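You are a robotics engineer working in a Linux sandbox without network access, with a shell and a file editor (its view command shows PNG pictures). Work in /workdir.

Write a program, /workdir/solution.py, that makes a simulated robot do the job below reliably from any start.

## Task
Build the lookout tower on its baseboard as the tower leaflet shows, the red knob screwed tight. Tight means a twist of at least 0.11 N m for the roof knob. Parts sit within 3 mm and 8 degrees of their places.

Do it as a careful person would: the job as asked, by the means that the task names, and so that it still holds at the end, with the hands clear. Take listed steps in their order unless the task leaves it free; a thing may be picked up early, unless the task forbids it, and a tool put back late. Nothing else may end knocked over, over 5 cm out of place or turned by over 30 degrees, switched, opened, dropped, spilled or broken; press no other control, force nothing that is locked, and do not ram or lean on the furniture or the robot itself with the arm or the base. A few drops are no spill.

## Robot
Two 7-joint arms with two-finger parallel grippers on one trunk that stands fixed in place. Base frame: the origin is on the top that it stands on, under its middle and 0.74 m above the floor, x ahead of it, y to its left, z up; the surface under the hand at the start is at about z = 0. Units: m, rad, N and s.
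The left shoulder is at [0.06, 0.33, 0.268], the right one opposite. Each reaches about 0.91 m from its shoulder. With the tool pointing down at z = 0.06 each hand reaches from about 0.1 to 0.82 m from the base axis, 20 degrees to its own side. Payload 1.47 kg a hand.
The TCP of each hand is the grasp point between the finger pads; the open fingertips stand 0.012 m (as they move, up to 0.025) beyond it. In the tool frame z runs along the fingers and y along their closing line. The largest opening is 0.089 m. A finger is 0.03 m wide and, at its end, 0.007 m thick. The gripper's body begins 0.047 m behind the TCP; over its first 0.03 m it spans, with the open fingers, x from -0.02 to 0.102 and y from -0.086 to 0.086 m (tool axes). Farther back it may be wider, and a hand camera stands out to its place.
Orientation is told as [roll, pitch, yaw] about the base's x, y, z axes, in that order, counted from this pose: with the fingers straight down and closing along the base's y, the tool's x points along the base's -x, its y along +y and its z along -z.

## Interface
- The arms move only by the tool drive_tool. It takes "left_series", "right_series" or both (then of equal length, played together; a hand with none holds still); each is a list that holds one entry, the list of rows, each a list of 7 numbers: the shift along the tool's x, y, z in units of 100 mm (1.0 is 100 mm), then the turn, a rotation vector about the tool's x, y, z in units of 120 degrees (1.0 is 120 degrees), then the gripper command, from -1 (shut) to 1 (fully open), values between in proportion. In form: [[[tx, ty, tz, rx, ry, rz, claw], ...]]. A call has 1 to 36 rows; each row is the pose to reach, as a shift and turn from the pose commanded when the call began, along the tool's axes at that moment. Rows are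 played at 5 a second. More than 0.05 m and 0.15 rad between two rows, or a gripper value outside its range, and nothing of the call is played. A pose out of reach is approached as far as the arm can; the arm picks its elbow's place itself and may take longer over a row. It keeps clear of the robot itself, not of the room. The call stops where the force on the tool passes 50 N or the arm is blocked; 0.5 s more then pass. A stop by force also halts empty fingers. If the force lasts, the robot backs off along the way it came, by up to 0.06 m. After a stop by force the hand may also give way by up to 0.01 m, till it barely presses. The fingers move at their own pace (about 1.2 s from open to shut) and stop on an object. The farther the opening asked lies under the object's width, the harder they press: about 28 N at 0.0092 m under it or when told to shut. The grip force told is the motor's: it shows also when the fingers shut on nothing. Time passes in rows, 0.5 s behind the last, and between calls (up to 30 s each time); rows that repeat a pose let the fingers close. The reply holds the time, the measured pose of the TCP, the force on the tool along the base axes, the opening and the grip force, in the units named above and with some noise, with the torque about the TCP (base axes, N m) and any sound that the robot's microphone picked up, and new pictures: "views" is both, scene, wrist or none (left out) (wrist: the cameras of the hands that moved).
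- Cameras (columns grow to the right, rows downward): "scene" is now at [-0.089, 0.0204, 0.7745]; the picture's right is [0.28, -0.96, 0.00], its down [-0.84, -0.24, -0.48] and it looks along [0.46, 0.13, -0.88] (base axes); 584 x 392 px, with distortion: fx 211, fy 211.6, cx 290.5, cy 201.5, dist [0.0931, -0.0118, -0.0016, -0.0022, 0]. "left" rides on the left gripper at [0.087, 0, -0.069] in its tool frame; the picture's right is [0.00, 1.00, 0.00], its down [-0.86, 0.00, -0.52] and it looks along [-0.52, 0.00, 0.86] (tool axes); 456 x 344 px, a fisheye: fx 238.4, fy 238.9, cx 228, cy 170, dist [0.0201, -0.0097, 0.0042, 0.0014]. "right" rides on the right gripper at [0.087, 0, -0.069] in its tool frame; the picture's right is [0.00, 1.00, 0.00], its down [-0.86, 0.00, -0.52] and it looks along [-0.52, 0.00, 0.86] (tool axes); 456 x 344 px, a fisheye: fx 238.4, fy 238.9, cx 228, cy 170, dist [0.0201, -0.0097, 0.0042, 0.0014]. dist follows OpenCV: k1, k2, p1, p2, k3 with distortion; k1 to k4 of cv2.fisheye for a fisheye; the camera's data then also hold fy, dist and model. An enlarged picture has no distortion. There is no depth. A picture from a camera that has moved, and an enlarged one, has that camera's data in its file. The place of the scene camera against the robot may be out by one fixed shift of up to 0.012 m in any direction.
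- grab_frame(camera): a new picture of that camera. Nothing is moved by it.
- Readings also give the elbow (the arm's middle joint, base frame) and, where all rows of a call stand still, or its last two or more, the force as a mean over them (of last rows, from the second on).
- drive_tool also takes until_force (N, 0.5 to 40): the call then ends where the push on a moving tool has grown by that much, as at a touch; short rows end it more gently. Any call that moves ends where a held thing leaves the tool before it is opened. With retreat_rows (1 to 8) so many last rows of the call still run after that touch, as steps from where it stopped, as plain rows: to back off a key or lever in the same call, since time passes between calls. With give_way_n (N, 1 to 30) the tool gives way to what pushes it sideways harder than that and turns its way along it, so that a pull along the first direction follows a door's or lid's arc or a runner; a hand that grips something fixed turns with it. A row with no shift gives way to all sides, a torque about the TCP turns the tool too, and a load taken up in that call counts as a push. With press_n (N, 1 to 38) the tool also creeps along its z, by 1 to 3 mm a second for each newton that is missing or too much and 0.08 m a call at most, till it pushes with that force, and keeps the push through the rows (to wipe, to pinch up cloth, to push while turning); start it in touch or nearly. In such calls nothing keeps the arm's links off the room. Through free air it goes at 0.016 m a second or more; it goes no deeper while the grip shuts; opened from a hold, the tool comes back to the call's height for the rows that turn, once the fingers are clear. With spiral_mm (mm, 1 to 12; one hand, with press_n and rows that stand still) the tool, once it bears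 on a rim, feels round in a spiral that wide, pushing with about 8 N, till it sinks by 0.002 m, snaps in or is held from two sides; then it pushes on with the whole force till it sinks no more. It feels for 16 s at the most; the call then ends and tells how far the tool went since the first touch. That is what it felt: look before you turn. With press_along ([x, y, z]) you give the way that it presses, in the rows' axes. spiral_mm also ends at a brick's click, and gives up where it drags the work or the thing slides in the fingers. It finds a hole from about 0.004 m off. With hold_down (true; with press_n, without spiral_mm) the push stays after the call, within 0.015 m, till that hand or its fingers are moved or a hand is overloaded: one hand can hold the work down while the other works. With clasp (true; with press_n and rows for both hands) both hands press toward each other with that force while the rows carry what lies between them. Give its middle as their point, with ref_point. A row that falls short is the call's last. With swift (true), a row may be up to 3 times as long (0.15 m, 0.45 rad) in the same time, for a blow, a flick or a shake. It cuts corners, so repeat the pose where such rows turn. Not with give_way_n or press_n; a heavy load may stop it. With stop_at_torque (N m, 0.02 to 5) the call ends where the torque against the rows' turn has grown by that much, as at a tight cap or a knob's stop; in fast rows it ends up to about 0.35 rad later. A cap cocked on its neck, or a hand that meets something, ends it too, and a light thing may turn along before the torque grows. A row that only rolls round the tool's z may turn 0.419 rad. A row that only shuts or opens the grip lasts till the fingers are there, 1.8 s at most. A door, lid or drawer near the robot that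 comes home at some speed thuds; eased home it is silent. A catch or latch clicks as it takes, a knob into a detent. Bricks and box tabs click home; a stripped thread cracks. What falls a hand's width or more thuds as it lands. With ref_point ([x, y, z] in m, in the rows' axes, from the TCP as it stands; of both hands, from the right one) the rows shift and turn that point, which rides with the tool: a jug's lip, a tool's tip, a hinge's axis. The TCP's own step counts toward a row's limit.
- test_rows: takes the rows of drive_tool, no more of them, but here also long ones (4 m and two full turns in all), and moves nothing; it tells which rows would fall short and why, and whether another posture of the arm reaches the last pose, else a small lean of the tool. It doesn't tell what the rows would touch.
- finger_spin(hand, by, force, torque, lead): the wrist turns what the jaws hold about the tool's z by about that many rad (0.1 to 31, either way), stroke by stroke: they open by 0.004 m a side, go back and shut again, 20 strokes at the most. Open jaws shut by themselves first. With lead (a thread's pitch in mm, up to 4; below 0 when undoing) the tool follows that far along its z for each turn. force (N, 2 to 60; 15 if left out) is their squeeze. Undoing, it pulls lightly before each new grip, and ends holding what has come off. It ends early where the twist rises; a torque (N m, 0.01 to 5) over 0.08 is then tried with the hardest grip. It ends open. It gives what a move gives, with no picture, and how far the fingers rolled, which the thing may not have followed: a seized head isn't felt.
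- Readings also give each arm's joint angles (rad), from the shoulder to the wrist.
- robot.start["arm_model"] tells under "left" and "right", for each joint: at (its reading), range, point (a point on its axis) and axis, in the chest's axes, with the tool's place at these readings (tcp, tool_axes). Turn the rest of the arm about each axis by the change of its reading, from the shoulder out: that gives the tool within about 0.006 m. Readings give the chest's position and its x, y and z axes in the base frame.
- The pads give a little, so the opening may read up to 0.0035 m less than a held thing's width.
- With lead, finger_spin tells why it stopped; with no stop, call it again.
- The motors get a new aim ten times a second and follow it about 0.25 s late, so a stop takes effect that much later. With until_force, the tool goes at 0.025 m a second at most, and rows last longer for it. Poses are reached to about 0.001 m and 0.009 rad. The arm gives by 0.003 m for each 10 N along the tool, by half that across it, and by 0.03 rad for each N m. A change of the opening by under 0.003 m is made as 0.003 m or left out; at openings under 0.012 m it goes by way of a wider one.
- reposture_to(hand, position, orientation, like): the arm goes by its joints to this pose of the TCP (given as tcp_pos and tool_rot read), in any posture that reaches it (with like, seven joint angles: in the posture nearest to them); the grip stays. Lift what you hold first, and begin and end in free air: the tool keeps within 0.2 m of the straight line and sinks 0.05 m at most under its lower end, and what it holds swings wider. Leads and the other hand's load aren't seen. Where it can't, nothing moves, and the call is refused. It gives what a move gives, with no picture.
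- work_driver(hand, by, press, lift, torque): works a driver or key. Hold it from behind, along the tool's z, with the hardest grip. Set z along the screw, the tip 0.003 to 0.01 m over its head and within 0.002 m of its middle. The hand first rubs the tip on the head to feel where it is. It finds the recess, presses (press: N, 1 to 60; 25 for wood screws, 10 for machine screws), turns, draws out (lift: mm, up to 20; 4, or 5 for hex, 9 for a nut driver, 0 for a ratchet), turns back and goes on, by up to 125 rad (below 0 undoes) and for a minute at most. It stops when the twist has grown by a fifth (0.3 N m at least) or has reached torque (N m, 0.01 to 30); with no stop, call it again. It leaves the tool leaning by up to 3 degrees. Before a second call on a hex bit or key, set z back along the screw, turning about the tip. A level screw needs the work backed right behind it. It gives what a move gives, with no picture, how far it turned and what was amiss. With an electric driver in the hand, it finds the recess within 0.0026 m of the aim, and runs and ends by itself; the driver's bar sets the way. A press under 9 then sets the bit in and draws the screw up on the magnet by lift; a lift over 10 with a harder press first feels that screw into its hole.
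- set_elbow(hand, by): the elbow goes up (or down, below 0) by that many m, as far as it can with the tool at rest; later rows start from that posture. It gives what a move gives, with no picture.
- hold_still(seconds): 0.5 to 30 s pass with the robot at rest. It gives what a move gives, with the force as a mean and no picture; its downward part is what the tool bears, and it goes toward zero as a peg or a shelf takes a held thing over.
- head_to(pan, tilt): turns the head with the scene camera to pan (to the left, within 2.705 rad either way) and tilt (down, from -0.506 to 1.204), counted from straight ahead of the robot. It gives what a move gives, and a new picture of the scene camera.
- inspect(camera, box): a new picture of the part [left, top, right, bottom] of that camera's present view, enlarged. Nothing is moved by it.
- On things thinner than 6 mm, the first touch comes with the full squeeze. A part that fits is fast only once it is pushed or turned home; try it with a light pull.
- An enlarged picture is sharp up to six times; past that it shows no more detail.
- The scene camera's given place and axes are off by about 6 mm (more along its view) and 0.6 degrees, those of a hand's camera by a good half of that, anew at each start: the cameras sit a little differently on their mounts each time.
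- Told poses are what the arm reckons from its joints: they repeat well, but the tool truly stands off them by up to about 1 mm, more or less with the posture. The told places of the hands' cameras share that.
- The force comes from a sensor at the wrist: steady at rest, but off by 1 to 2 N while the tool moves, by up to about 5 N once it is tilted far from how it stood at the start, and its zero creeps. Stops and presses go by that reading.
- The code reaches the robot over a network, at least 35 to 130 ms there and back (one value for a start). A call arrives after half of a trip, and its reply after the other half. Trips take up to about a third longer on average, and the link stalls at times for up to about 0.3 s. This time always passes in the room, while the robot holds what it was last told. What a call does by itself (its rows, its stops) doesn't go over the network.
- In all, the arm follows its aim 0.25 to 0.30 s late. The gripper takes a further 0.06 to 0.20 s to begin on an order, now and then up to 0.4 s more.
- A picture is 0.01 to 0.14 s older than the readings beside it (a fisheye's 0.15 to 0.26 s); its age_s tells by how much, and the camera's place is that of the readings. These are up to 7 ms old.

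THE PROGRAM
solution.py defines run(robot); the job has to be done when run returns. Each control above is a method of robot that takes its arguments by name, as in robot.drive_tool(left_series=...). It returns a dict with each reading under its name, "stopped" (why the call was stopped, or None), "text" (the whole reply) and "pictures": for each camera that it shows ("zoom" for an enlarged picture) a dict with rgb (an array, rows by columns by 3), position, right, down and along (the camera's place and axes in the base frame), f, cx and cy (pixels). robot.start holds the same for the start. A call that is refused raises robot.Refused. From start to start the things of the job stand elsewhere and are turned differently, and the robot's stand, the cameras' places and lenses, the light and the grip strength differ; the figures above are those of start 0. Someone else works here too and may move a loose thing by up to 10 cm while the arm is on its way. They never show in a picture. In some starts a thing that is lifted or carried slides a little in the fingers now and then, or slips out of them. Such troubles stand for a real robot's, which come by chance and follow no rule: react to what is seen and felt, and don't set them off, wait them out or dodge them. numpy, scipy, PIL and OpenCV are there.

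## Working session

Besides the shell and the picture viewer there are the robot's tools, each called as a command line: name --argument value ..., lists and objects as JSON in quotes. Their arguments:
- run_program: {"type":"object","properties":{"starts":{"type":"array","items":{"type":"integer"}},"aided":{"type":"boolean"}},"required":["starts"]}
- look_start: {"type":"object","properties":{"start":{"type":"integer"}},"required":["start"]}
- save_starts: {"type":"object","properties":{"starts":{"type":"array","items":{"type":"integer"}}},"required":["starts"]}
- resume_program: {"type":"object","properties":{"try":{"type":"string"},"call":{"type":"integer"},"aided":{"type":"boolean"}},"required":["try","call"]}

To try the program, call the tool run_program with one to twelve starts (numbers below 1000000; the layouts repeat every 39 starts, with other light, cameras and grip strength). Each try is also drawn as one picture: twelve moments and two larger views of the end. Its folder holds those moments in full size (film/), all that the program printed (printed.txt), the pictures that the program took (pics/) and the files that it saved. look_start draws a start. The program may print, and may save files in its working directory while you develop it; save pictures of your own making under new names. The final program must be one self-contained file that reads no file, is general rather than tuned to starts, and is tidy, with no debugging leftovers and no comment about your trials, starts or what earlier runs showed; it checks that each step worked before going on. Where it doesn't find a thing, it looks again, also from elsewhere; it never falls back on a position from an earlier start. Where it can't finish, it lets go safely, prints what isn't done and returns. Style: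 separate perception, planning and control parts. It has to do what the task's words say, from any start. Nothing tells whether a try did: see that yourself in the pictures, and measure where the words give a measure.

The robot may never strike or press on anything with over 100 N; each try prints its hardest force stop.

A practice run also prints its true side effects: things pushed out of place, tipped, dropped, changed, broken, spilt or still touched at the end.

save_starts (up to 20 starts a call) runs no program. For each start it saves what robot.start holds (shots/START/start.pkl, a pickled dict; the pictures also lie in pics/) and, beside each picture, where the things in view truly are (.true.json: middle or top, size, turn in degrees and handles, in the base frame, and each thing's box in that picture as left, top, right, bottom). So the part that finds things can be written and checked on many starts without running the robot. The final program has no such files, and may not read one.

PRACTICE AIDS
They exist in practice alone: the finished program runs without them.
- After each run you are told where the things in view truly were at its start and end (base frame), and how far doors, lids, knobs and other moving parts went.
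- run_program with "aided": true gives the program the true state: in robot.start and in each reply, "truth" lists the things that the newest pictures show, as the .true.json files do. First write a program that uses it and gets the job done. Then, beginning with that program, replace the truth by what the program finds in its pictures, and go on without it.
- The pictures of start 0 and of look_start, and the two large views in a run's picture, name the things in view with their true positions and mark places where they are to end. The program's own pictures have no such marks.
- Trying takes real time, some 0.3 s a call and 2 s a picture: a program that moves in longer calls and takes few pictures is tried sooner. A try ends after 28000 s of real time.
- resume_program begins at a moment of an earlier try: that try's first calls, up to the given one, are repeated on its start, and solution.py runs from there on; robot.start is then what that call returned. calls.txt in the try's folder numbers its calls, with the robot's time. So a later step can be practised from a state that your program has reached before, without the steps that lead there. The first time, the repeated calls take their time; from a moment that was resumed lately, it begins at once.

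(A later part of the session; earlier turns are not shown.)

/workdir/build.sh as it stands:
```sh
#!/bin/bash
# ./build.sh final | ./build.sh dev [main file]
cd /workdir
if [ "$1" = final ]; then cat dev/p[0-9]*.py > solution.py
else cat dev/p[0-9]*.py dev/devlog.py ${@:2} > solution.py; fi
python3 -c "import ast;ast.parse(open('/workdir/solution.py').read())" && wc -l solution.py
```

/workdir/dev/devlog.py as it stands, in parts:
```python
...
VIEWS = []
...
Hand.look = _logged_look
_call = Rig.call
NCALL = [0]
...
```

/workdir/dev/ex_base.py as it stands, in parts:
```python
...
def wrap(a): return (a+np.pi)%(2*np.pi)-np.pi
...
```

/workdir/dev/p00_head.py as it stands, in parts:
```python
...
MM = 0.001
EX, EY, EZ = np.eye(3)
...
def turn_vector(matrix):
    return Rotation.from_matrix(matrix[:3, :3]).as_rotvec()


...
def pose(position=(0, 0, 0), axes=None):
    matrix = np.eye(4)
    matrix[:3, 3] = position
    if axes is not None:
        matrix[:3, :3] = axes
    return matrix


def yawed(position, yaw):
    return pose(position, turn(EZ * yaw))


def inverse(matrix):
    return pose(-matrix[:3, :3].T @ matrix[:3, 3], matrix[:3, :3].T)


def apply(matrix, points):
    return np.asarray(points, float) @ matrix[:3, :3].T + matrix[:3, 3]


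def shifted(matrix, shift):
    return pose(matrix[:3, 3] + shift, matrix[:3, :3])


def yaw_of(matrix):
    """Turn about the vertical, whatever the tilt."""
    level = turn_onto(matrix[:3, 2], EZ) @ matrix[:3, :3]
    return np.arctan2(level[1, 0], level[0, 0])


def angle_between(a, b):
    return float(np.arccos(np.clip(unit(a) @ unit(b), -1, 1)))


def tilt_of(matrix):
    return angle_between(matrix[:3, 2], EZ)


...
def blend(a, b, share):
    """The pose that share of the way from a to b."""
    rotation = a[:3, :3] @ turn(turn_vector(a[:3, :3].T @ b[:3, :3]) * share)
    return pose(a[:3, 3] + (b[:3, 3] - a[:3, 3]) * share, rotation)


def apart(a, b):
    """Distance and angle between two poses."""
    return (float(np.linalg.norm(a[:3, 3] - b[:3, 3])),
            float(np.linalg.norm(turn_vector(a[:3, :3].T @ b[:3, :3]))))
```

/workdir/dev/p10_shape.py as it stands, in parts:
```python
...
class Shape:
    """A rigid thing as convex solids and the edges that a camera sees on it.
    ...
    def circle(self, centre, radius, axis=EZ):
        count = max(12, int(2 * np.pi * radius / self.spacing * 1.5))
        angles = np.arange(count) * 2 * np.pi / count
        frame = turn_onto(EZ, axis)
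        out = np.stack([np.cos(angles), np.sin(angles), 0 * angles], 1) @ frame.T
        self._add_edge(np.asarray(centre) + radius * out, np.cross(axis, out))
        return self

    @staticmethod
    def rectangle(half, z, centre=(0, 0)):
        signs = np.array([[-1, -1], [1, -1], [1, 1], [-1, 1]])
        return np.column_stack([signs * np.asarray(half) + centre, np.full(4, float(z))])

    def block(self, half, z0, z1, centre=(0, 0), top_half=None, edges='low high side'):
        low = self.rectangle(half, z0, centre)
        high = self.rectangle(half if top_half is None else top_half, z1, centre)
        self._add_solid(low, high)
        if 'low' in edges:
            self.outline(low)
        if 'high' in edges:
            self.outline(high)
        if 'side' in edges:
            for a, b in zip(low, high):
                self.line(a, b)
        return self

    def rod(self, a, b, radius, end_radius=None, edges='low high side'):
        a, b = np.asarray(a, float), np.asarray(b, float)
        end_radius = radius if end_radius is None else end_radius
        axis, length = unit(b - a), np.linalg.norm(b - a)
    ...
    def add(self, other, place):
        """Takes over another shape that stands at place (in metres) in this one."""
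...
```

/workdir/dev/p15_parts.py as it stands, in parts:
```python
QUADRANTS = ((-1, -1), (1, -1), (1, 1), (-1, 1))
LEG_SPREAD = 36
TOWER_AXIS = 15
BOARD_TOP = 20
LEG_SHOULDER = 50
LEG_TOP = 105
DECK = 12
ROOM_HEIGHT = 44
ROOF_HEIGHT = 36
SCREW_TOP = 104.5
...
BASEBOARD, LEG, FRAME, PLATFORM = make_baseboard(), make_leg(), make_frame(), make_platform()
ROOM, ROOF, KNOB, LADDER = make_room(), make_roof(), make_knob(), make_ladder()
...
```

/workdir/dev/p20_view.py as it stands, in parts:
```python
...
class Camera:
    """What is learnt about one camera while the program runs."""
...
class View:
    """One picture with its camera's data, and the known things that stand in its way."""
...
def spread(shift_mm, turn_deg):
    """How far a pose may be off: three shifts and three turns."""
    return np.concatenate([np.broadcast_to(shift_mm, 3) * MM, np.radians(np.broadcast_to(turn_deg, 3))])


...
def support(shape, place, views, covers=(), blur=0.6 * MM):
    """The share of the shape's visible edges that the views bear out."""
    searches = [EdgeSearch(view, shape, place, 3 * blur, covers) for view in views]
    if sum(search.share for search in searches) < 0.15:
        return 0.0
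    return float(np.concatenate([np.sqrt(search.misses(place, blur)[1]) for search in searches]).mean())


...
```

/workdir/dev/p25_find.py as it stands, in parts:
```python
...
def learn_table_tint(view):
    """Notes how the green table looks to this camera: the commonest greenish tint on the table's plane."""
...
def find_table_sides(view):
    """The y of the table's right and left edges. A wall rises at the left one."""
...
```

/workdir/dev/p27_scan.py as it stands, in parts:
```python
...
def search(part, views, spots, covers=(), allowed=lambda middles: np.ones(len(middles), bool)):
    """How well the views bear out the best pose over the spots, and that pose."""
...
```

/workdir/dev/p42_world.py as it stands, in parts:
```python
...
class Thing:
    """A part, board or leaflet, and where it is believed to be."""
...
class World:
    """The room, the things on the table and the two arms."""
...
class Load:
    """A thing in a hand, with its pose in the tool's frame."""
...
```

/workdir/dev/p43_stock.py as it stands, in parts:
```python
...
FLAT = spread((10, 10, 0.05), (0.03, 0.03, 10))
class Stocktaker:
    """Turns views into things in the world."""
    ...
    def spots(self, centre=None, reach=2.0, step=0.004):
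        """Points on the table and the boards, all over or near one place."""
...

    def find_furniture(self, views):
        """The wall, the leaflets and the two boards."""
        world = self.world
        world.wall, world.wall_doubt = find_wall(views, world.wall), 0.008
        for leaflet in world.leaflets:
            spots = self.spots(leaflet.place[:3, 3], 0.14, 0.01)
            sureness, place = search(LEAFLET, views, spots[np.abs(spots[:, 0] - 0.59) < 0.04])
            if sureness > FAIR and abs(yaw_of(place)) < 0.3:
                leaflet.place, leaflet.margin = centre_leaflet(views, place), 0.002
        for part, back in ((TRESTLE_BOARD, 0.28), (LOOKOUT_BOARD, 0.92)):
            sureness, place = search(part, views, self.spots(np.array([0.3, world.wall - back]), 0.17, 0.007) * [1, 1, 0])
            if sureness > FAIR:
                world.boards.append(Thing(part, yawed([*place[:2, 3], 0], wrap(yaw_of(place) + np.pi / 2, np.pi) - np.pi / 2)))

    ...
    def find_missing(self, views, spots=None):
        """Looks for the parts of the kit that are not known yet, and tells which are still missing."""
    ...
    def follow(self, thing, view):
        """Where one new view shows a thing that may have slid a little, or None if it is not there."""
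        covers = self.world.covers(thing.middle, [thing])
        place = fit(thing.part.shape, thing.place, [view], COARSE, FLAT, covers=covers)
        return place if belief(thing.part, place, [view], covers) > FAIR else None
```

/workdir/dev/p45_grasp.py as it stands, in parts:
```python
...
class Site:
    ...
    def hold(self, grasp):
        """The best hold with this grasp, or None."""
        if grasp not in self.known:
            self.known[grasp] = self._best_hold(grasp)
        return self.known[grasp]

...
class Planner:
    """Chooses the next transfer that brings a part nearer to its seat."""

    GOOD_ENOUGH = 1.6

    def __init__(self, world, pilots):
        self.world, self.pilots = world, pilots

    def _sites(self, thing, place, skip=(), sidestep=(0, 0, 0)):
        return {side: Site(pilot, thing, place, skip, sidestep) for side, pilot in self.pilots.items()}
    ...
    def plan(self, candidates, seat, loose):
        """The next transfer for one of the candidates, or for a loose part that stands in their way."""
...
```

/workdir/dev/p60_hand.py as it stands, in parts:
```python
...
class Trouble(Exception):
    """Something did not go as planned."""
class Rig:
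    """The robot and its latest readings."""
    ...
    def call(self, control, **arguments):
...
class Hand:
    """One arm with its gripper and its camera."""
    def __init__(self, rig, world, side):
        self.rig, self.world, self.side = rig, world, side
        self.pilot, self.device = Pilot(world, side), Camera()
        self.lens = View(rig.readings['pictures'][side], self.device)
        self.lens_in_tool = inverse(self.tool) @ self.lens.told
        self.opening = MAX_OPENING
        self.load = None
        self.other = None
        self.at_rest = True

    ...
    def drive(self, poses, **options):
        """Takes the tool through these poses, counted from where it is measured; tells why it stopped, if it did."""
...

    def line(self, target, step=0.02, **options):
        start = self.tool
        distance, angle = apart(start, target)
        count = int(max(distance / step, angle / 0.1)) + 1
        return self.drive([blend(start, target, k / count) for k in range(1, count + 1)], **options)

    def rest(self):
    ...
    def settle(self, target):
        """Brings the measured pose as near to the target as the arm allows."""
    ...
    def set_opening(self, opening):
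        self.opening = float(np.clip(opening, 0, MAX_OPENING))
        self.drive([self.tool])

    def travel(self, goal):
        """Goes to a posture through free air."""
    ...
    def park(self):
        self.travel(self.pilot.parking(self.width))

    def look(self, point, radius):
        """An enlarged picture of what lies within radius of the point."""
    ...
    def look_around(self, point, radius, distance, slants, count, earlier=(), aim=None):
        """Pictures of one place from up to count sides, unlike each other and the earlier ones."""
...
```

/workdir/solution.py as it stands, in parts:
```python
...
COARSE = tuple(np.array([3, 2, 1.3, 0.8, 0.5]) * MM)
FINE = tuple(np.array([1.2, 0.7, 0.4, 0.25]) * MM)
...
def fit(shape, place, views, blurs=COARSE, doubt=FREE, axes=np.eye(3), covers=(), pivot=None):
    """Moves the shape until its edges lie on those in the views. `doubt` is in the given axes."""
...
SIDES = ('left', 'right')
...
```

```bash
cd /workdir/dev; cat > p44_tower.py <<'E'


class Step:
    """One part to fit: its seat on the baseboard, and how far it slides on to get there (in mm)."""

    def __init__(self, label, part, seat, slide):
        self.label, self.part = label, part
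        self.seat, self.slide = pose(np.array(seat) * MM), slide * MM


DECK_LEVEL = BOARD_TOP + LEG_TOP
STEPS = [Step(f'leg {k + 1}', LEG, (a * LEG_SPREAD, TOWER_AXIS + b * LEG_SPREAD, BOARD_TOP), 15) for k, (a, b) in enumerate(QUADRANTS)]
STEPS += [Step('brace frame', FRAME, (0, TOWER_AXIS, BOARD_TOP + LEG_SHOULDER), 65),
          Step('platform', PLATFORM, (0, TOWER_AXIS, DECK_LEVEL), 10),
          Step('lookout room', ROOM, (0, TOWER_AXIS, DECK_LEVEL + DECK), SCREW_TOP - DECK),
          Step('roof', ROOF, (0, TOWER_AXIS, DECK_LEVEL + DECK + ROOM_HEIGHT), SCREW_TOP - DECK - ROOM_HEIGHT),
          Step('knob', KNOB, (0, TOWER_AXIS, DECK_LEVEL + DECK + ROOM_HEIGHT + ROOF_HEIGHT), SCREW_TOP - DECK - ROOM_HEIGHT - ROOF_HEIGHT),
          Step('ladder', LADDER, (0, -52.9, BOARD_TOP), 11)]


class Tower:
    """The baseboard and what is built on it so far."""

    def __init__(self, baseboard):
        self.baseboard = baseboard
        self.built = {}

    @property
    def place(self):
        return self.baseboard.place

    @property
    def things(self):
        return [self.baseboard, *self.built.values()]

    @property
    def shape(self):
        shape = Shape()
        for thing in self.things:
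            shape.add(thing.part.shape, inverse(self.place) @ thing.place)
        return shape

    def move_to(self, place):
        change = place @ inverse(self.place)
        for thing in self.things:
            thing.place = change @ thing.place

    def seat(self, step):
        return self.place @ step.seat
E
cat > p70_job.py <<'E'


# ======================================================================================
# The job
# ======================================================================================

IN_HAND = spread((2, 1, 1), (0.4, 2, 0.4))


class Job:
    """Surveys the table and builds the tower."""

    def __init__(self, robot):
        self.rig = Rig(robot)
        scene = View(robot.start['pictures']['scene'], Camera())
        learn_table_tint(scene)
        self.world = World(robot.start, find_table_sides(scene))
        self.hands = {side: Hand(self.rig, self.world, side) for side in SIDES}
        for hand in self.hands.values():
            hand.other = self.hands[hand.pilot.other_side]
            hand.pilot.other_joints = hand.other.joints
        self.stock = Stocktaker(self.world)
        self.planner = Planner(self.world, {side: hand.pilot for side, hand in self.hands.items()})
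        self.tower = None

    @property
    def loose(self):
        return [thing for thing in self.world.parts if thing not in self.tower.things]

    def survey(self):
        world, views = self.world, []
        for hand in self.hands.values():
            hand.park()
        for side, back in (('right', 0.92), ('left', 0.28)):
            hand = self.hands[side]
            hand.other.park()
            middle = np.array([0.3, world.wall - 0.6, 0.0])
            first = hand.look_around(middle, 0.24, 0.4, (0.3,), 1)
            learn_table_tint(first[0])
            sureness, place = search(BASEBOARD, first, self.stock.spots(middle, 0.2))
            if sureness < FAIR:
                raise Trouble('the baseboard is not to be seen')
            close = hand.look_around(apply(place, BASEBOARD.shape.middle), 0.13, 0.3, (0.2, 0.45, 0.7), 4, first)
            sureness, place = self.stock.calibrate(hand.device, place, first + close)
            note('calibrated', side, round(sureness, 2), place[:3, 3], np.degrees(yaw_of(place)))
            views += first + hand.look_around(np.array([0.3, world.wall - back, 0.02]), 0.27, 0.42, (0.3, 0.5), 4)
        self.tower = Tower(Thing(BASEBOARD, yawed([*place[:2, 3], 0], yaw_of(place))))
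        world.parts.append(self.tower.baseboard)
        self.stock.find_furniture(views)
        missing = self.stock.find_missing(views)
        note('missing', [part.name for part in missing])

    def pick(self, hand, thing, hold):
        hand.other.park()
        hand.set_opening(hold.opening)
        hand.travel(hold.high)
        side_up = inverse(thing.place) @ hold.place
        for shift in (None, hold.way[min(4, len(hold.way) - 1)]):
            if shift is not None:
                if hand.line(shifted(thing.place @ side_up @ hold.grasp.tool, shift), until_force=6):
                    raise Trouble('the hand met something on its way down')
            view = hand.look(thing.middle, thing.part.shape.radius + 0.02)
            place = self.stock.follow(thing, view)
            note('follow', thing.part.name, None if place is None else (place[:3, 3] - thing.place[:3, 3]) / MM)
            if place is not None:
                thing.place = place
        target = thing.place @ side_up @ hold.grasp.tool
        hand.settle(shifted(target, shift))
        if hand.line(target, 0.004, until_force=4):
            raise Trouble('the fingers met something')
        hand.settle(target)
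        hand.set_opening(0.0)
        note('width', hand.width, hold.grasp.width, hand.force)
        if not -4.5 * MM < hand.width - hold.grasp.width < 3 * MM:
            raise Trouble('the grasp missed')
        in_tool = inverse(hand.tool) @ thing.place @ side_up
        in_tool[1, 3] -= apply(in_tool, hold.grasp.centre)[1]
        hand.load = Load(thing, hold.grasp, in_tool)
        start = hand.tool
        if hand.through([shifted(start, shift) for shift in hold.way[1:]], until_force=15):
            raise Trouble('the part does not come free')

    def sight(self, hand, foot):
        """Fits the tower and the part in the hand to one picture."""
        load = hand.load
        shape = load.thing.part.shape
        view = hand.look(foot, max(shape.radius, 0.07))
        tool = hand.tool
        tower = self.tower.shape
        held = fit(shape, tool @ load.in_tool, [view], COARSE + FINE[2:], IN_HAND, tool[:3, :3], pivot=load.grasp.centre)
        cover = [(shape, held, 1.5 * MM)]
        place = fit(tower, self.tower.place, [view], COARSE[1:] + FINE[2:], FLAT, covers=cover)
        note('sight held', round(support(shape, held, [view]), 2), apply(inverse(tool) @ held, load.grasp.centre) / MM - apply(load.in_tool, load.grasp.centre) / MM,
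             np.degrees(turn_vector(inverse(tool) @ held @ inverse(load.in_tool))),
             'tower', round(support(tower, place, [view], cover), 2), (place[:3, 3] - self.tower.place[:3, 3]) / MM, np.degrees(wrap(yaw_of(place) - yaw_of(self.tower.place))))
        self.tower.move_to(place)
        return inverse(tool) @ held

    def insert(self, hand, step, hold):
        load = hand.load
        hand.travel(hold.high)
        side_up = inverse(self.tower.seat(step)) @ hold.place
        hover = step.slide + 5 * MM
        in_tool = load.in_tool
        goal = lambda shift: shifted(self.tower.seat(step) @ side_up @ inverse(in_tool), shift)
        way = [shift for shift in hold.way[::-1] if shift[2] > hover + 0.01]
        if hand.through([goal(shift) for shift in way], until_force=6):
            raise Trouble('the part met something')
        for rise in (hover + 0.01, hover):
            if rise == hover or not way:
                hand.settle(goal(EZ * rise))
            in_tool = self.sight(hand, apply(hand.tool @ in_tool, np.zeros(3)))
        hand.settle(goal(EZ * hover))
        stopped = hand.line(goal(-EZ * 4 * MM), 0.002 if step.slide < 0.02 else 0.003, until_force=5)
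        left = (hand.tool[2, 3] - goal(np.zeros(3))[2, 3])
        note('inserted', step.label, bool(stopped), round(left / MM, 1), hand.force)
        if step.part is KNOB:
            reply = self.rig.call('finger_spin', hand=hand.side, by=12, lead=2.0, torque=0.13)
            note(reply['text'])
        elif left > 2 * MM:
            stopped = hand.drive([hand.tool] * 3, press_n=10, spiral_mm=3, press_along=(hand.tool[:3, :3].T @ -EZ).tolist())
            left = (hand.tool[2, 3] - goal(np.zeros(3))[2, 3])
            note('spiral', stopped, round(left / MM, 1), hand.force, (hand.tool[:3, 3] - goal(np.zeros(3))[:3, 3]) / MM)
        load.thing.place = self.tower.seat(step) @ side_up
        self.release(hand, hold)
        self.tower.built[step] = load.thing

    def release(self, hand, hold):
        hand.set_opening(hold.opening)
        hand.load = None
        start = hand.tool
        if hand.through([shifted(start, shift) for shift in hold.way[1:]], until_force=6):
            raise Trouble('the hand met something on its way up')

    def put_down(self, hand, hold):
        load = hand.load
        hand.travel(hold.high)
        goal = hold.place @ inverse(load.in_tool)
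        hand.through([shifted(goal, shift) for shift in hold.way[:0:-1]], until_force=6)
        hand.line(shifted(goal, -EZ * 4 * MM), 0.002, until_force=3)
        note('put down', (hand.tool[:3, 3] - goal[:3, 3]) / MM, hand.force)
        load.thing.place = hold.place
        self.release(hand, hold)

    def build(self, step):
        for _ in range(6):
            transfer = self.planner.plan([thing for thing in self.loose if thing.part is step.part], self.tower.seat(step), self.loose)
            if transfer is None:
                raise Trouble('no way to take the part')
            note('transfer', step.label, describe(transfer))
            hand = self.hands[transfer.side]
            self.pick(hand, transfer.thing, transfer.pick)
            if transfer.final:
                self.insert(hand, step, transfer.put)
                return
            self.put_down(hand, transfer.put)


def run(robot):
    job = Job(robot)
    job.survey()
    for step in STEPS:
        job.build(step)
    for hand in job.hands.values():
        hand.park()
E
python3 - <<'E'
s=open('p60_hand.py').read()
s=s.replace('''    def line(self, target, step=0.02, **options):
        start = self.tool
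        distance, angle = apart(start, target)
        count = int(max(distance / step, angle / 0.1)) + 1
        return self.drive([blend(start, target, k / count) for k in range(1, count + 1)], **options)
''','''    def through(self, stations, step=0.02, **options):
        """Takes the tool along straight lines from station to station."""
        poses = []
        for start, end in zip([self.tool, *stations], stations):
            distance, angle = apart(start, end)
            count = int(max(distance / step, angle / 0.1)) + 1
            poses += [blend(start, end, k / count) for k in range(1, count + 1)]
        return self.drive(poses, **options)

    def line(self, target, step=0.02, **options):
        return self.through([target], step, **options)
''')
open('p60_hand.py','w').write(s)
s=open('p43_stock.py').read()
s=s.replace('''    def find_furniture(self, views):''','''    @staticmethod
    def calibrate(device, place, views):
        """Learns a camera's mount from views of the bare baseboard; tells how well they then agree, and its pose."""
        trials = []
        for offset in (0, -5, 5):
            device.mount = pose(EY * offset * MM)
            found = calibrate(device, BASEBOARD.shape, place, views)
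            trials.append((support(BASEBOARD.shape, found, views), found, device.mount))
            if trials[-1][0] > 0.8:
                break
        sureness, place, device.mount = max(trials, key=lambda trial: trial[0])
        return sureness, place

    def find_furniture(self, views):''')
open('p43_stock.py','w').write(s)
s=open('devlog.py').read()
s=s[:s.index("_call = Rig.call")]+'''LOG = open('log.txt', 'w', buffering=1)
def _fmt(x):
    if isinstance(x, np.ndarray): return np.array2string(x, precision=3 if np.abs(x).max() < 1 and x.size == 3 and False else 2, separator=',').replace(' ', '')
    if isinstance(x, (float, np.floating)): return f'{x:.4g}'
    return str(x)
def note(*a):
    print(f'#{NCALL[0]}', *map(_fmt, a), file=LOG)
def describe(tr):
    f = lambda h: f"{np.degrees(angle_between(h.tool[:3,2],-EZ)):.0f}deg/{h.opening*1000:.0f}/{h.cost:.1f}"
    return f"{tr.thing.part.name} at {np.round(tr.thing.middle,3)} tilt {np.degrees(tilt_of(tr.thing.place)):.0f} {tr.side} {f(tr.pick)}>{f(tr.put)}{'' if tr.final else ' REST'+str(np.round(tr.put.place[:2,3],2))}"
_call = Rig.call
NCALL = [0]
def _logged_call(self, control, **a):
    NCALL[0] += 1
    try:
        r = _call(self, control, **a)
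    except Trouble as e:
        print(f'  #{NCALL[0]} {control} REFUSED {e}', file=LOG); raise
    if control not in ('inspect', 'hold_still', 'grab_frame', 'test_rows'):
        side = a.get('hand') or ('left' if 'left_series' in a else 'right')
        opts = {k: v for k, v in a.items() if k not in ('hand', 'left_series', 'right_series', 'position', 'orientation', 'like')}
        rows = len(a.get(side + '_series', [[]])[0])
        extra = [l for l in r['text'].split('\\n') if l and not l.split(':')[0].startswith(('t', 'left_', 'right_', 'chest', 'head'))]
        print(f"    .{NCALL[0]} t={r['t']} {control[:5]} {side[0]} n={rows} {opts or ''} p={r[side+'_tcp_pos']} r={r[side+'_tool_rot']} F={r[side+'_wrist_force']} T={r[side+'_ft_torque']} w={r[side+'_width']}", ' / '.join(extra)[:700], file=LOG)
    return r
Rig.call = _logged_call
_run = run
def run(robot):
    pickle.dump(robot.start, open('start.pkl', 'wb'))
    t0 = time.process_time()
    try:
        _run(robot)
    except Exception:
        traceback.print_exc(file=LOG); print(traceback.format_exc()[-500:])
    print('calls', NCALL[0], 'pics', len(VIEWS), 'cpu', round(time.process_time() - t0))
'''
open('devlog.py','w').write(s)
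E
cd ..; ./build.sh dev
```

```text
2058 solution.py
```

run_program --starts '[38]'

```text
start 38: the program ran to its end; ended at 991 s after 554 calls; force stops 0; side effects: none; picture: runs/010_start38/film.png
truly, at the start (base frame, m): tower baseboard middle [0.317, 0.087, 0.018], turned -86.0 degrees; tower leg middle [0.188, 0.529, 0.067], turned -83.0 degrees; tower leg middle [0.195, 0.467, 0.067], turned -83.0 degrees; tower leg middle [0.202, 0.405, 0.067], turned -83.0 degrees; tower leg middle [0.21, 0.344, 0.067], turned -83.0 degrees; brace frame middle [0.332, 0.502, 0.022], turned -83.0 degrees; tower platform middle [0.261, -0.095, 0.061], turned 20.0 degrees; lookout room middle [0.428, -0.187, 0.031], turned 122.0 degrees; tower roof middle [0.426, -0.076, 0.027], turned 93.0 degrees; toy ladder middle [0.349, 0.339, 0.077], turned 28.0 degrees; roof knob middle [0.223, -0.287, 0.021], turned 52.0 degrees; steamer leaflet middle [0.604, 0.335, 0.133], turned -90.0 degrees; tower leaflet middle [0.604, -0.125, 0.133], turned -90.0 degrees; lookout board middle [0.334, -0.192, 0.005], turned -95.0 degrees; trestle board middle [0.288, 0.447, 0.009], turned -83.0 degrees
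truly, at the end (base frame, m): tower baseboard middle [0.317, 0.087, 0.018], turned -86.0 degrees; tower leg middle [0.293, 0.121, 0.079], turned 117.0 degrees; tower leg middle [0.298, 0.049, 0.079], turned -53.0 degrees; tower leg middle [0.37, 0.055, 0.079], turned 119.0 degrees; tower leg middle [0.365, 0.127, 0.079], turned -52.0 degrees; brace frame middle [0.332, 0.088, 0.074], turned -86.0 degrees; tower platform middle [0.332, 0.088, 0.178], turned -86.0 degrees; lookout room middle [0.332, 0.089, 0.16], turned 3.0 degrees; tower roof middle [0.332, 0.089, 0.2], turned 3.0 degrees; toy ladder middle [0.263, 0.083, 0.089], turned -85.0 degrees; roof knob middle [0.332, 0.088, 0.24], turned 158.0 degrees; long rough log middle [0.218, -0.62, 0.137], turned -91.0 degrees; long notched log middle [0.372, -0.599, 0.145], turned -91.0 degrees; short rough log middle [0.172, -0.6, 0.137], turned -92.0 degrees; longest rough log middle [0.305, -0.65, 0.137], turned -89.0 degrees; shortest rough log middle [0.125, -0.59, 0.137], turned -90.0 degrees
truly, parts that move: mitre lock knob turns from 0 (shut) to 120 (open) degrees: 0 at the start, 0 to 0 on the way, 0 at the end; mitre gauge head turns from 0 (shut) to 60 (open) degrees: 0 at the start, 0 to 0 on the way, 0 at the end
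calls 554 pics 60 cpu 61
```

```bash
cd /workdir/runs/010_start38; grep -v '^    \.' log.txt | cut -c1-260; grep -n 'finge' log.txt | cut -c1-900
```

```text
#18 calibrated right 0.9 [0.32,0.09,-0.] -85.75
#46 calibrated left 0.89 [0.32,0.09,0.] -85.55
#58 missing []
#58 transfer leg 1 leg at [0.187 0.528 0.066] tilt 0 left 15deg/42/0.0>15deg/42/0.0
#62 follow leg [1.25,0.31,-0.]
#65 follow leg None
#82 width 0.0141 0.014 [-0.3,0.5,-0.6]
#87 sight held 0.99 [0.46,-0.82,0.28] [0.27,-1.44,-0.07] tower 0.85 [0.12,0.81,0.01] -0.1265
#96 sight held 0.98 [0.29,-0.76,0.29] [0.24,-1.44,-0.06] tower 0.84 [0.09,0.18,0.01] 0.01896
#104 inserted leg 1 True 0.6 [0.3,-0.4,0.2]
#106 transfer leg 2 leg at [0.194 0.466 0.066] tilt 0 left 15deg/42/0.3>15deg/42/0.0
#110 follow leg [0.97,0.8,0.]
#113 follow leg [-1.12,-0.89,0.]
#130 width 0.0141 0.014 [-0.4,0.2,-0.4]
#135 sight held 0.97 [1.15,-0.47,0.11] [-0.24,-1.35,0.06] tower 0.84 [-1.61,-0.91,0.02] 0.273
#144 sight held 0.97 [1.05,-0.71,0.18] [-0.22,-1.26,0.05] tower 0.84 [-0.15,-0.3,0.02] -0.04224
#152 inserted leg 2 True 0.5 [-0.6,0.6,0.5]
#154 transfer leg 3 leg at [0.201 0.405 0.066] tilt 0 left 15deg/42/0.8>15deg/42/0.0
#158 follow leg [0.68,0.84,0.]
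#161 follow leg [-0.71,0.13,0.]
#175 width 0.0141 0.014 [0.,0.4,-0.3]
#180 sight held 0.93 [0.19,-0.88,0.05] [-0.,-1.17,0.] tower 0.86 [2.13,-0.11,0.01] -0.4261
#189 sight held 0.95 [-0.13,-0.69,-0.] [0.,-1.14,-0.] tower 0.84 [-0.07,0.17,0.01] -0.02439
#190 inserted leg 3 True 0.7 [0.2,0.2,0.9]
#192 transfer leg 4 leg at [0.209 0.343 0.066] tilt 0 left 30deg/42/0.7>30deg/42/0.1
#196 follow leg [0.05,0.68,0.]
#199 follow leg [0.89,0.37,0.]
#216 width 0.0136 0.014 [-1.,0.6,-0.6]
#221 sight held 0.85 [-0.61,-1.1,-0.2] [-0.43,0.31,-0.24] tower 0.96 [-0.33,0.73,0.] 0.04276
#230 sight held 0.74 [-0.15,0.24,-0.28] [0.23,0.29,0.13] tower 0.94 [-0.1,-0.22,0.] -0.04197
#238 inserted leg 4 True 14.1 [-1.5,0.6,-0.3]
#239 spiral stopped in row 3 (left hand): it sank and bears again, or is held from two sides; the commanded pose is now the measured one 0.7 [-1.5,0.1,-0.2] [0.63,-0.39,0.7]
#241 transfer brace frame brace frame at [0.331 0.502 0.021] tilt 1 left 1deg/52/0.1>0deg/52/0.0
#245 follow brace frame [0.01,-0.98,0.02]
#248 follow brace frame None
#265 width 0.024 0.024 [0.,0.5,-0.4]
#270 sight held 0.96 [-0.63,-0.76,-1.75] [-0.26,-0.38,0.12] tower 0.78 [-0.77,-0.97,0.] 0.2681
#277 sight held 0.94 [-0.56,-0.88,-1.59] [-0.3,-0.36,0.12] tower 0.87 [-0.18,0.04,0.] -0.07208
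#278 inserted brace frame True -0.8 [-0.4,0.2,0.5]
#280 transfer platform platform at [ 0.261 -0.096  0.061] tilt 0 left 0deg/40/0.0>0deg/40/0.0
#284 follow platform [-0.87,0.7,0.01]
#287 follow platform [0.49,-0.46,0.01]
#301 width 0.012 0.0115 [0.,0.5,0.5]
#306 sight held 0.93 [-0.25,-0.38,-0.84] [-0.11,0.15,-0.15] tower 0.86 [0.63,0.64,0.] 0.09485
#315 sight held 0.96 [-0.44,-0.26,-0.87] [-0.2,0.2,-0.17] tower 0.85 [0.,0.05,0.] -0.02568
#323 inserted platform True 1.5 [0.,0.1,-0.2]
#325 transfer lookout room lookout room at [ 0.428 -0.188  0.031] tilt 0 left 0deg/84/0.0>0deg/84/0.3
#329 follow lookout room [-0.3,0.43,-0.01]
#332 follow lookout room [0.9,-0.11,0.01]
#349 width 0.056 0.056 [-0.2,0.8,0.1]
#354 sight held 0.89 [-0.79,-0.48,-0.17] [-0.07,0.07,-0.05] tower 0.9 [0.19,-0.28,0.01] 0.1636
#363 sight held 0.9 [-0.68,-0.49,0.16] [-0.1,-0.01,-0.06] tower 0.91 [0.1,-0.07,0.01] -0.03456
#371 inserted lookout room True 0.8 [-0.3,0.4,-0.2]
#373 transfer roof roof at [ 0.426 -0.076  0.027] tilt 0 left 0deg/56/0.2>0deg/56/0.0
#377 follow roof [-0.94,0.24,0.01]
#380 follow roof [1.18,-0.42,0.03]
#397 width 0.028 0.028 [-0.2,0.6,-0.1]
#410 sight held 0.78 [0.32,-0.77,-0.94] [-0.07,0.47,-0.14] tower 0.89 [-0.25,0.23,0.] -0.005203
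#419 sight held 0.77 [0.14,-0.51,-0.88] [-0.06,0.42,-0.14] tower 0.89 [0.16,-0.33,0.] 0.03967
#427 inserted roof True 1.7 [-0.3,0.8,0.]
#429 transfer knob knob at [ 0.223 -0.287  0.019] tilt 83 left 15deg/54/2.3>80deg/54/2.1 REST[ 0.38 -0.28]
#434 follow knob [-1.11,5.,-0.]
#437 follow knob [0.1,-0.24,0.01]
#454 width 0.0253 0.026 [0.4,0.5,-0.5]
#459 put down [0.26,-0.25,6.94] [-3.4,-0.5,0.9]
#461 transfer knob knob at [ 0.38  -0.276  0.026] tilt 0 left 0deg/54/0.2>0deg/54/0.0
#466 follow knob [0.29,-0.73,0.]
#469 follow knob [1.17,-0.39,0.01]
#486 width 0.0256 0.026 [0.,0.8,-0.7]
#491 sight held 0.81 [-0.09,-0.65,-0.04] [-0.07,1.06,0.] tower 0.72 [0.03,0.,0.01] -0.298
#500 sight held 0.81 [0.01,-0.61,-0.05] [-0.11,1.18,0.] tower 0.74 [-0.,-0.18,0.02] 0.2117
#508 inserted knob True 9.2 [-0.2,0.3,-0.3]
#509 t: 912.0
left_tcp_pos: [0.3302, 0.09, 0.2607]
left_tool_rot: [0.016, 0.03, 2.208]
left_wrist_force: [0.0, 0.5, -0.6]
left_mean force: [-0.03, 0.5, -0.68]
left_ft_torque: [-0.1, -0.01, -0.01]
left_width: 0.0381
left_gripper_force: 0.1
left_joint angles: [0.672, -0.41, 0.037, 2.353, 0.038, 1.173, -0.243]
left_elbow: [0.0051, 0.371, 0.5582]
right_tcp_pos: [0.2599, -0.4998, 0.4601]
right_tool_rot: [-0.002, -0.002, 3.14]
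right_wrist_force: [-0.5, 0.3, 0.4]
right_mean force: [-0.51, 0.33, 0.19]
right_ft_torque: [-0.02, -0.09, -0.01]
right_width: 0.0888
right_gripper_force: 0.0
right_joint angles: [-0.714, -0.599, 0.005, 1.894, 0.003, 1.848, -0.707]
right_elbow: [-0.032, -0.25, 0.54]
chest position: [0.0, -0.0, 0.2681]
chest axes: [[1.0, 0.0, 0.0], [0.0, 1.0, 0.0], [0.0, 0.0, 1.0]]
head pan, tilt: [0.321, 1.051]
fingers rolled: 12.008
strokes: 5
#511 transfer ladder ladder at [0.349 0.338 0.077] tilt 0 left 15deg/68/0.0>15deg/68/0.0
#515 follow ladder [0.34,-0.18,-0.]
#518 follow ladder [-0.14,0.53,-0.01]
#528 width 0.04 0.04 [0.6,1.,-0.6]
#534 sight held 0.94 [0.,-0.95,-0.62] [-0.44,-0.47,-0.07] tower 0.9 [-0.38,0.53,-0.] -0.07678
#543 sight held 0.92 [-0.04,-0.77,-0.63] [-0.35,-0.62,-0.02] tower 0.89 [0.22,-0.06,0.01] 0.02887
#551 inserted ladder True 1 [0.1,0.6,0.]
350:    .509 t=912.0 finge l n=0 {'by': 12, 'lead': 2.0, 'torque': 0.13} p=[0.3302, 0.09, 0.2607] r=[0.016, 0.03, 2.208] F=[0.0, 0.5, -0.6] T=[-0.1, -0.01, -0.01] w=0.0381 fingers rolled: 12.008 / strokes: 5
373:fingers rolled: 12.008
```

View /workdir/runs/010_start38/film.png

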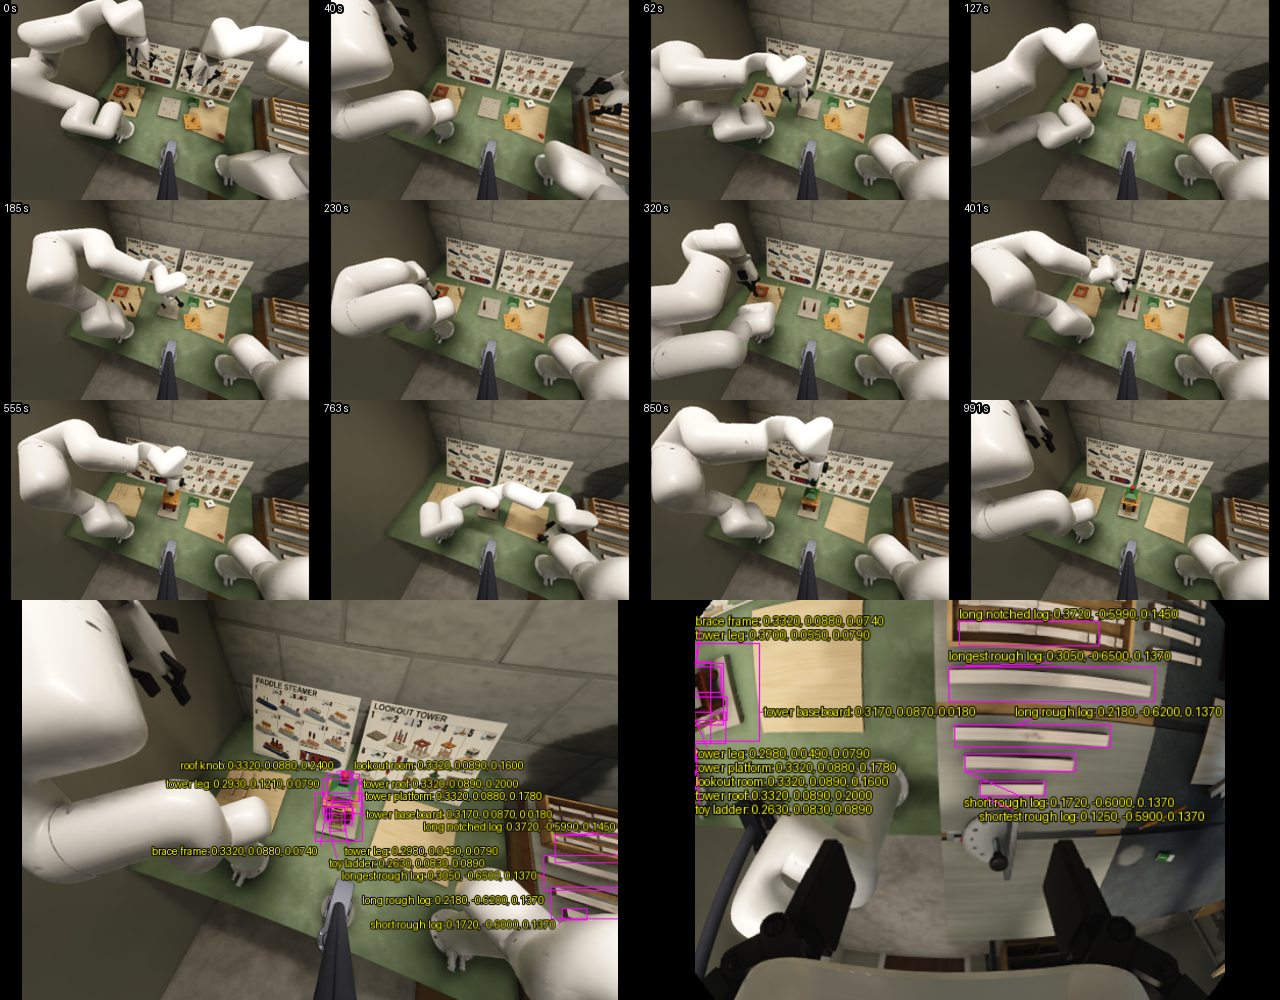

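```bash
cd /workdir/runs/010_start38; ls | grep -v pkl; sed -n '/^#58 transfer/,/^#106/p' log.txt | cut -c1-230; echo; sed -n '/^#454 width/,/^#461/p' log.txt | cut -c1-330;  sed -n '/^#500 sight/,/^#509/p' log.txt | cut -c1-330
```

```text
calls.txt
film
film.png
log.txt
pics
printed.txt
solution.py
#58 transfer leg 1 leg at [0.187 0.528 0.066] tilt 0 left 15deg/42/0.0>15deg/42/0.0
    .59 t=126.6 drive l n=1  p=[0.2413, 0.2532, 0.3104] r=[-0.002, -0.047, 0.349] F=[0.4, 0.1, -0.1] T=[-0.03, 0.06, 0.0] w=0.0419 left joints allow a turn about the tool's z of: [2.793, -3.84]
    .60 t=130.1 repos l n=0  p=[0.187, 0.5295, 0.2753] r=[-0.002, -0.265, -2.147] F=[-0.3, 0.4, -0.5] T=[-0.08, -0.04, 0.02] w=0.0419 
#62 follow leg [1.25,0.31,-0.]
    .63 t=137.9 drive l n=8 {'until_force': 6} p=[0.1901, 0.5294, 0.1281] r=[0.004, -0.262, -2.131] F=[-0.3, 0.4, -0.4] T=[-0.08, -0.03, 0.02] w=0.0419 left joints allow a turn about the tool's z of: [4.189, -4.189]
#65 follow leg None
    .66 t=140.1 drive l n=1  p=[0.1889, 0.5292, 0.1271] r=[0.004, -0.26, -2.129] F=[-0.2, 0.2, -0.4] T=[-0.05, -0.02, 0.02] w=0.0419 left joints allow a turn about the tool's z of: [4.189, -4.189]
    .68 t=142.1 drive l n=1  p=[0.1886, 0.5299, 0.1284] r=[-0.009, -0.262, -2.119] F=[-0.3, 0.3, -0.5] T=[-0.06, -0.04, 0.02] w=0.0419 left joints allow a turn about the tool's z of: [4.189, -4.189]
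    .70 t=144.0 drive l n=1  p=[0.189, 0.5291, 0.1273] r=[0.003, -0.26, -2.129] F=[-0.2, 0.5, -0.6] T=[-0.11, -0.01, 0.01] w=0.0419 left joints allow a turn about the tool's z of: [4.189, -4.189]
    .72 t=146.0 drive l n=1  p=[0.1885, 0.5301, 0.1272] r=[0.003, -0.26, -2.129] F=[-0.2, 0.1, -0.4] T=[-0.03, -0.01, 0.01] w=0.0419 left joints allow a turn about the tool's z of: [4.189, -4.189]
    .73 t=148.2 drive l n=8 {'until_force': 4} p=[0.1889, 0.5291, 0.0963] r=[-0.002, -0.267, -2.12] F=[-0.2, 0.2, -0.7] T=[-0.06, -0.01, 0.01] w=0.0419 left joints allow a turn about the tool's z of: [4.014, -4.014]
    .75 t=150.2 drive l n=1  p=[0.1893, 0.5294, 0.095] r=[0.004, -0.26, -2.129] F=[-0.3, 0.3, -0.7] T=[-0.07, -0.03, 0.02] w=0.0419 left joints allow a turn about the tool's z of: [4.014, -4.014]
    .77 t=152.2 drive l n=1  p=[0.1882, 0.5293, 0.0963] r=[-0.002, -0.262, -2.124] F=[-1.2, -0.2, -1.0] T=[-0.02, -0.16, 0.04] w=0.0419 left joints allow a turn about the tool's z of: [4.014, -4.014]
    .79 t=154.2 drive l n=1  p=[0.1891, 0.5295, 0.0961] r=[0.0, -0.26, -2.126] F=[-0.3, 0.4, -0.6] T=[-0.08, -0.04, 0.02] w=0.0419 left joints allow a turn about the tool's z of: [4.014, -4.014]
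    .81 t=156.2 drive l n=1  p=[0.1893, 0.5295, 0.0951] r=[-0.007, -0.265, -2.124] F=[-0.3, 0.4, -0.6] T=[-0.08, -0.04, 0.02] w=0.0419 left joints allow a turn about the tool's z of: [4.014, -4.014]
    .82 t=157.8 drive l n=1  p=[0.1894, 0.5296, 0.095] r=[-0.007, -0.267, -2.124] F=[-0.3, 0.5, -0.6] T=[-0.12, -0.04, 0.03] w=0.0141 left joints allow a turn about the tool's z of: [4.014, -4.014]
#82 width 0.0141 0.014 [-0.3,0.5,-0.6]
    .83 t=165.7 drive l n=15 {'until_force': 15} p=[0.1882, 0.5296, 0.2752] r=[-0.007, -0.265, -2.124] F=[0.1, 0.4, -0.8] T=[-0.09, 0.02, 0.0] w=0.0141 left joints allow a turn about the tool's z of: [4.887, -4.538]
    .84 t=168.7 repos l n=0  p=[0.2916, 0.1196, 0.2865] r=[-0.004, -0.262, 1.384] F=[0.5, 0.2, 0.0] T=[-0.04, 0.08, 0.02] w=0.0141 
    .85 t=175.5 drive l n=11 {'until_force': 6} p=[0.2916, 0.1196, 0.1382] r=[-0.003, -0.262, 1.388] F=[0.8, 0.3, -0.2] T=[-0.04, 0.11, 0.04] w=0.0141 left joints allow a turn about the tool's z of: [2.443, -4.712]
#87 sight held 0.99 [0.46,-0.82,0.28] [0.27,-1.44,-0.07] tower 0.85 [0.12,0.81,0.01] -0.1265
    .88 t=177.6 drive l n=1  p=[0.2913, 0.1209, 0.127] r=[0.0, -0.248, 1.389] F=[0.7, 0.2, 0.0] T=[-0.06, 0.1, 0.02] w=0.0141 left joints allow a turn about the tool's z of: [2.443, -4.712]
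    .90 t=179.6 drive l n=1  p=[0.2912, 0.1208, 0.1267] r=[-0.002, -0.246, 1.388] F=[0.6, 0.0, -0.1] T=[-0.02, 0.08, 0.02] w=0.0141 left joints allow a turn about the tool's z of: [2.443, -4.712]
    .92 t=181.6 drive l n=1  p=[0.2913, 0.1209, 0.1256] r=[-0.005, -0.238, 1.388] F=[0.4, -0.1, -0.1] T=[0.0, 0.07, 0.02] w=0.0141 left joints allow a turn about the tool's z of: [2.443, -4.712]
    .94 t=183.6 drive l n=1  p=[0.2912, 0.1208, 0.127] r=[-0.002, -0.246, 1.377] F=[0.6, -0.3, -0.2] T=[0.03, 0.08, 0.03] w=0.0141 left joints allow a turn about the tool's z of: [2.443, -4.712]
#96 sight held 0.98 [0.29,-0.76,0.29] [0.24,-1.44,-0.06] tower 0.84 [0.09,0.18,0.01] 0.01896
    .97 t=185.8 drive l n=1  p=[0.2916, 0.1214, 0.1266] r=[0.002, -0.234, 1.386] F=[0.4, 0.0, -0.2] T=[-0.01, 0.05, 0.01] w=0.0141 left joints allow a turn about the tool's z of: [2.443, -4.712]
    .99 t=187.7 drive l n=1  p=[0.2915, 0.1212, 0.1265] r=[-0.002, -0.246, 1.388] F=[0.6, 0.0, -0.4] T=[0.01, 0.07, 0.01] w=0.0141 left joints allow a turn about the tool's z of: [2.443, -4.712]
    .101 t=189.7 drive l n=1  p=[0.2908, 0.1196, 0.1267] r=[-0.002, -0.246, 1.388] F=[0.4, 0.0, -0.4] T=[0.01, 0.04, 0.01] w=0.0141 left joints allow a turn about the tool's z of: [2.443, -4.712]
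    .103 t=191.7 drive l n=1  p=[0.2915, 0.1212, 0.1265] r=[-0.002, -0.246, 1.386] F=[0.6, -0.1, 0.0] T=[-0.01, 0.09, 0.03] w=0.0141 left joints allow a turn about the tool's z of: [2.443, -4.712]
    .104 t=195.0 drive l n=13 {'until_force': 5} p=[0.2914, 0.121, 0.107] r=[-0.002, -0.246, 1.386] F=[0.3, -0.4, 0.2] T=[-0.03, 0.05, 0.02] w=0.0141 left joints allow a turn about the tool's z of: [2.443, -4.712] / stopped in row
#104 inserted leg 1 True 0.6 [0.3,-0.4,0.2]
    .105 t=196.2 drive l n=1  p=[0.2914, 0.121, 0.1069] r=[-0.002, -0.246, 1.386] F=[0.6, 0.1, 0.0] T=[-0.03, 0.09, 0.03] w=0.0416 left joints allow a turn about the tool's z of: [2.443, -4.712]
    .106 t=204.1 drive l n=14 {'until_force': 6} p=[0.2912, 0.1219, 0.2871] r=[-0.002, -0.245, 1.386] F=[0.7, -0.2, -0.2] T=[0.02, 0.1, 0.03] w=0.0416 left joints allow a turn about the tool's z of: [3.491, -4.712]
#106 transfer leg 2 leg at [0.194 0.466 0.066] tilt 0 left 15deg/42/0.3>15deg/42/0.0

#454 width 0.0253 0.026 [0.4,0.5,-0.5]
    .455 t=775.6 drive l n=7 {'until_force': 15} p=[0.2156, -0.2955, 0.1093] r=[0.258, -0.052, 0.792] F=[0.4, 0.7, -1.2] T=[-0.09, 0.09, 0.02] w=0.0253 left joints allow a turn about the tool's z of: [0.349, -4.014]
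    .456 t=778.4 repos l n=0  p=[0.3385, -0.1005, 0.3017] r=[-0.002, 0.0, 2.62] F=[0.0, 0.3, -0.7] T=[-0.07, 0.02, -0.01] w=0.0253 
    .457 t=782.0 repos l n=0  p=[0.3635, -0.2666, 0.2213] r=[-0.007, 1.396, 2.608] F=[-3.6, -0.7, 0.9] T=[0.07, 0.04, 0.35] w=0.0253 
    .458 t=789.7 drive l n=14 {'until_force': 6} p=[0.3631, -0.2666, 0.0503] r=[0.064, 1.396, 2.687] F=[-3.7, -0.8, 1.0] T=[0.08, 0.05, 0.35] w=0.0253 left joints allow a turn about the tool's z of: [5.934, -1.047]
    .459 t=790.9 drive l n=7 {'until_force': 3} p=[0.3636, -0.2666, 0.0485] r=[0.061, 1.395, 2.684] F=[-3.4, -0.5, 0.9] T=[0.04, 0.01, 0.31] w=0.0253 left joints allow a turn about the tool's z of: [5.934, -1.047] / stopped in row 3 (left hand): the force on the tool changed by as much as was asked; the commanded pose now lies o
#459 put down [0.26,-0.25,6.94] [-3.4,-0.5,0.9]
    .460 t=792.4 drive l n=1  p=[0.3635, -0.2665, 0.0485] r=[0.063, 1.394, 2.686] F=[-4.1, -0.1, 2.4] T=[0.17, 0.16, 0.34] w=0.0544 left joints allow a turn about the tool's z of: [5.934, -1.047]
    .461 t=800.2 drive l n=14 {'until_force': 6} p=[0.3626, -0.2674, 0.2293] r=[0.065, 1.394, 2.689] F=[-3.4, -0.2, 1.0] T=[0.05, 0.04, 0.26] w=0.0544 left joints allow a turn about the tool's z of: [5.585, -0.698]
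#461 transfer knob knob at [ 0.38  -0.276  0.026] tilt 0 left 0deg/54/0.2>0deg/54/0.0
#500 sight held 0.81 [0.01,-0.61,-0.05] [-0.11,1.18,0.] tower 0.74 [-0.,-0.18,0.02] 0.2117
    .501 t=862.6 drive l n=1  p=[0.3315, 0.0896, 0.2692] r=[0.002, -0.023, -1.494] F=[0.0, 0.7, -1.0] T=[-0.12, 0.0, -0.01] w=0.0256 left joints allow a turn about the tool's z of: [6.283, -0.873]
    .503 t=864.5 drive l n=1  p=[0.3318, 0.0884, 0.2691] r=[0.002, -0.023, -1.494] F=[0.1, 0.7, -0.7] T=[-0.12, 0.03, -0.01] w=0.0256 left joints allow a turn about the tool's z of: [6.283, -0.698]
    .505 t=866.6 drive l n=1  p=[0.3319, 0.0883, 0.2707] r=[0.0, -0.014, -1.503] F=[0.0, 0.7, -1.1] T=[-0.13, 0.0, -0.01] w=0.0256 left joints allow a turn about the tool's z of: [6.283, -0.698]
    .507 t=868.6 drive l n=1  p=[0.3313, 0.0897, 0.2692] r=[0.011, -0.021, -1.494] F=[0.0, 0.6, -1.0] T=[-0.11, 0.0, -0.01] w=0.0256 left joints allow a turn about the tool's z of: [6.283, -0.698]
    .508 t=870.7 drive l n=11 {'until_force': 5} p=[0.3319, 0.0888, 0.2614] r=[0.007, -0.016, -1.496] F=[-0.2, 0.3, -0.3] T=[-0.13, -0.05, 0.0] w=0.0256 left joints allow a turn about the tool's z of: [6.283, -0.873] / stopped in row 8 (left hand): the force on the tool changed by as much as was asked; the commanded pose now lie
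#508 inserted knob True 9.2 [-0.2,0.3,-0.3]
    .509 t=912.0 finge l n=0 {'by': 12, 'lead': 2.0, 'torque': 0.13} p=[0.3302, 0.09, 0.2607] r=[0.016, 0.03, 2.208] F=[0.0, 0.5, -0.6] T=[-0.1, -0.01, -0.01] w=0.0381 fingers rolled: 12.008 / strokes: 5
#509 t: 912.0
```

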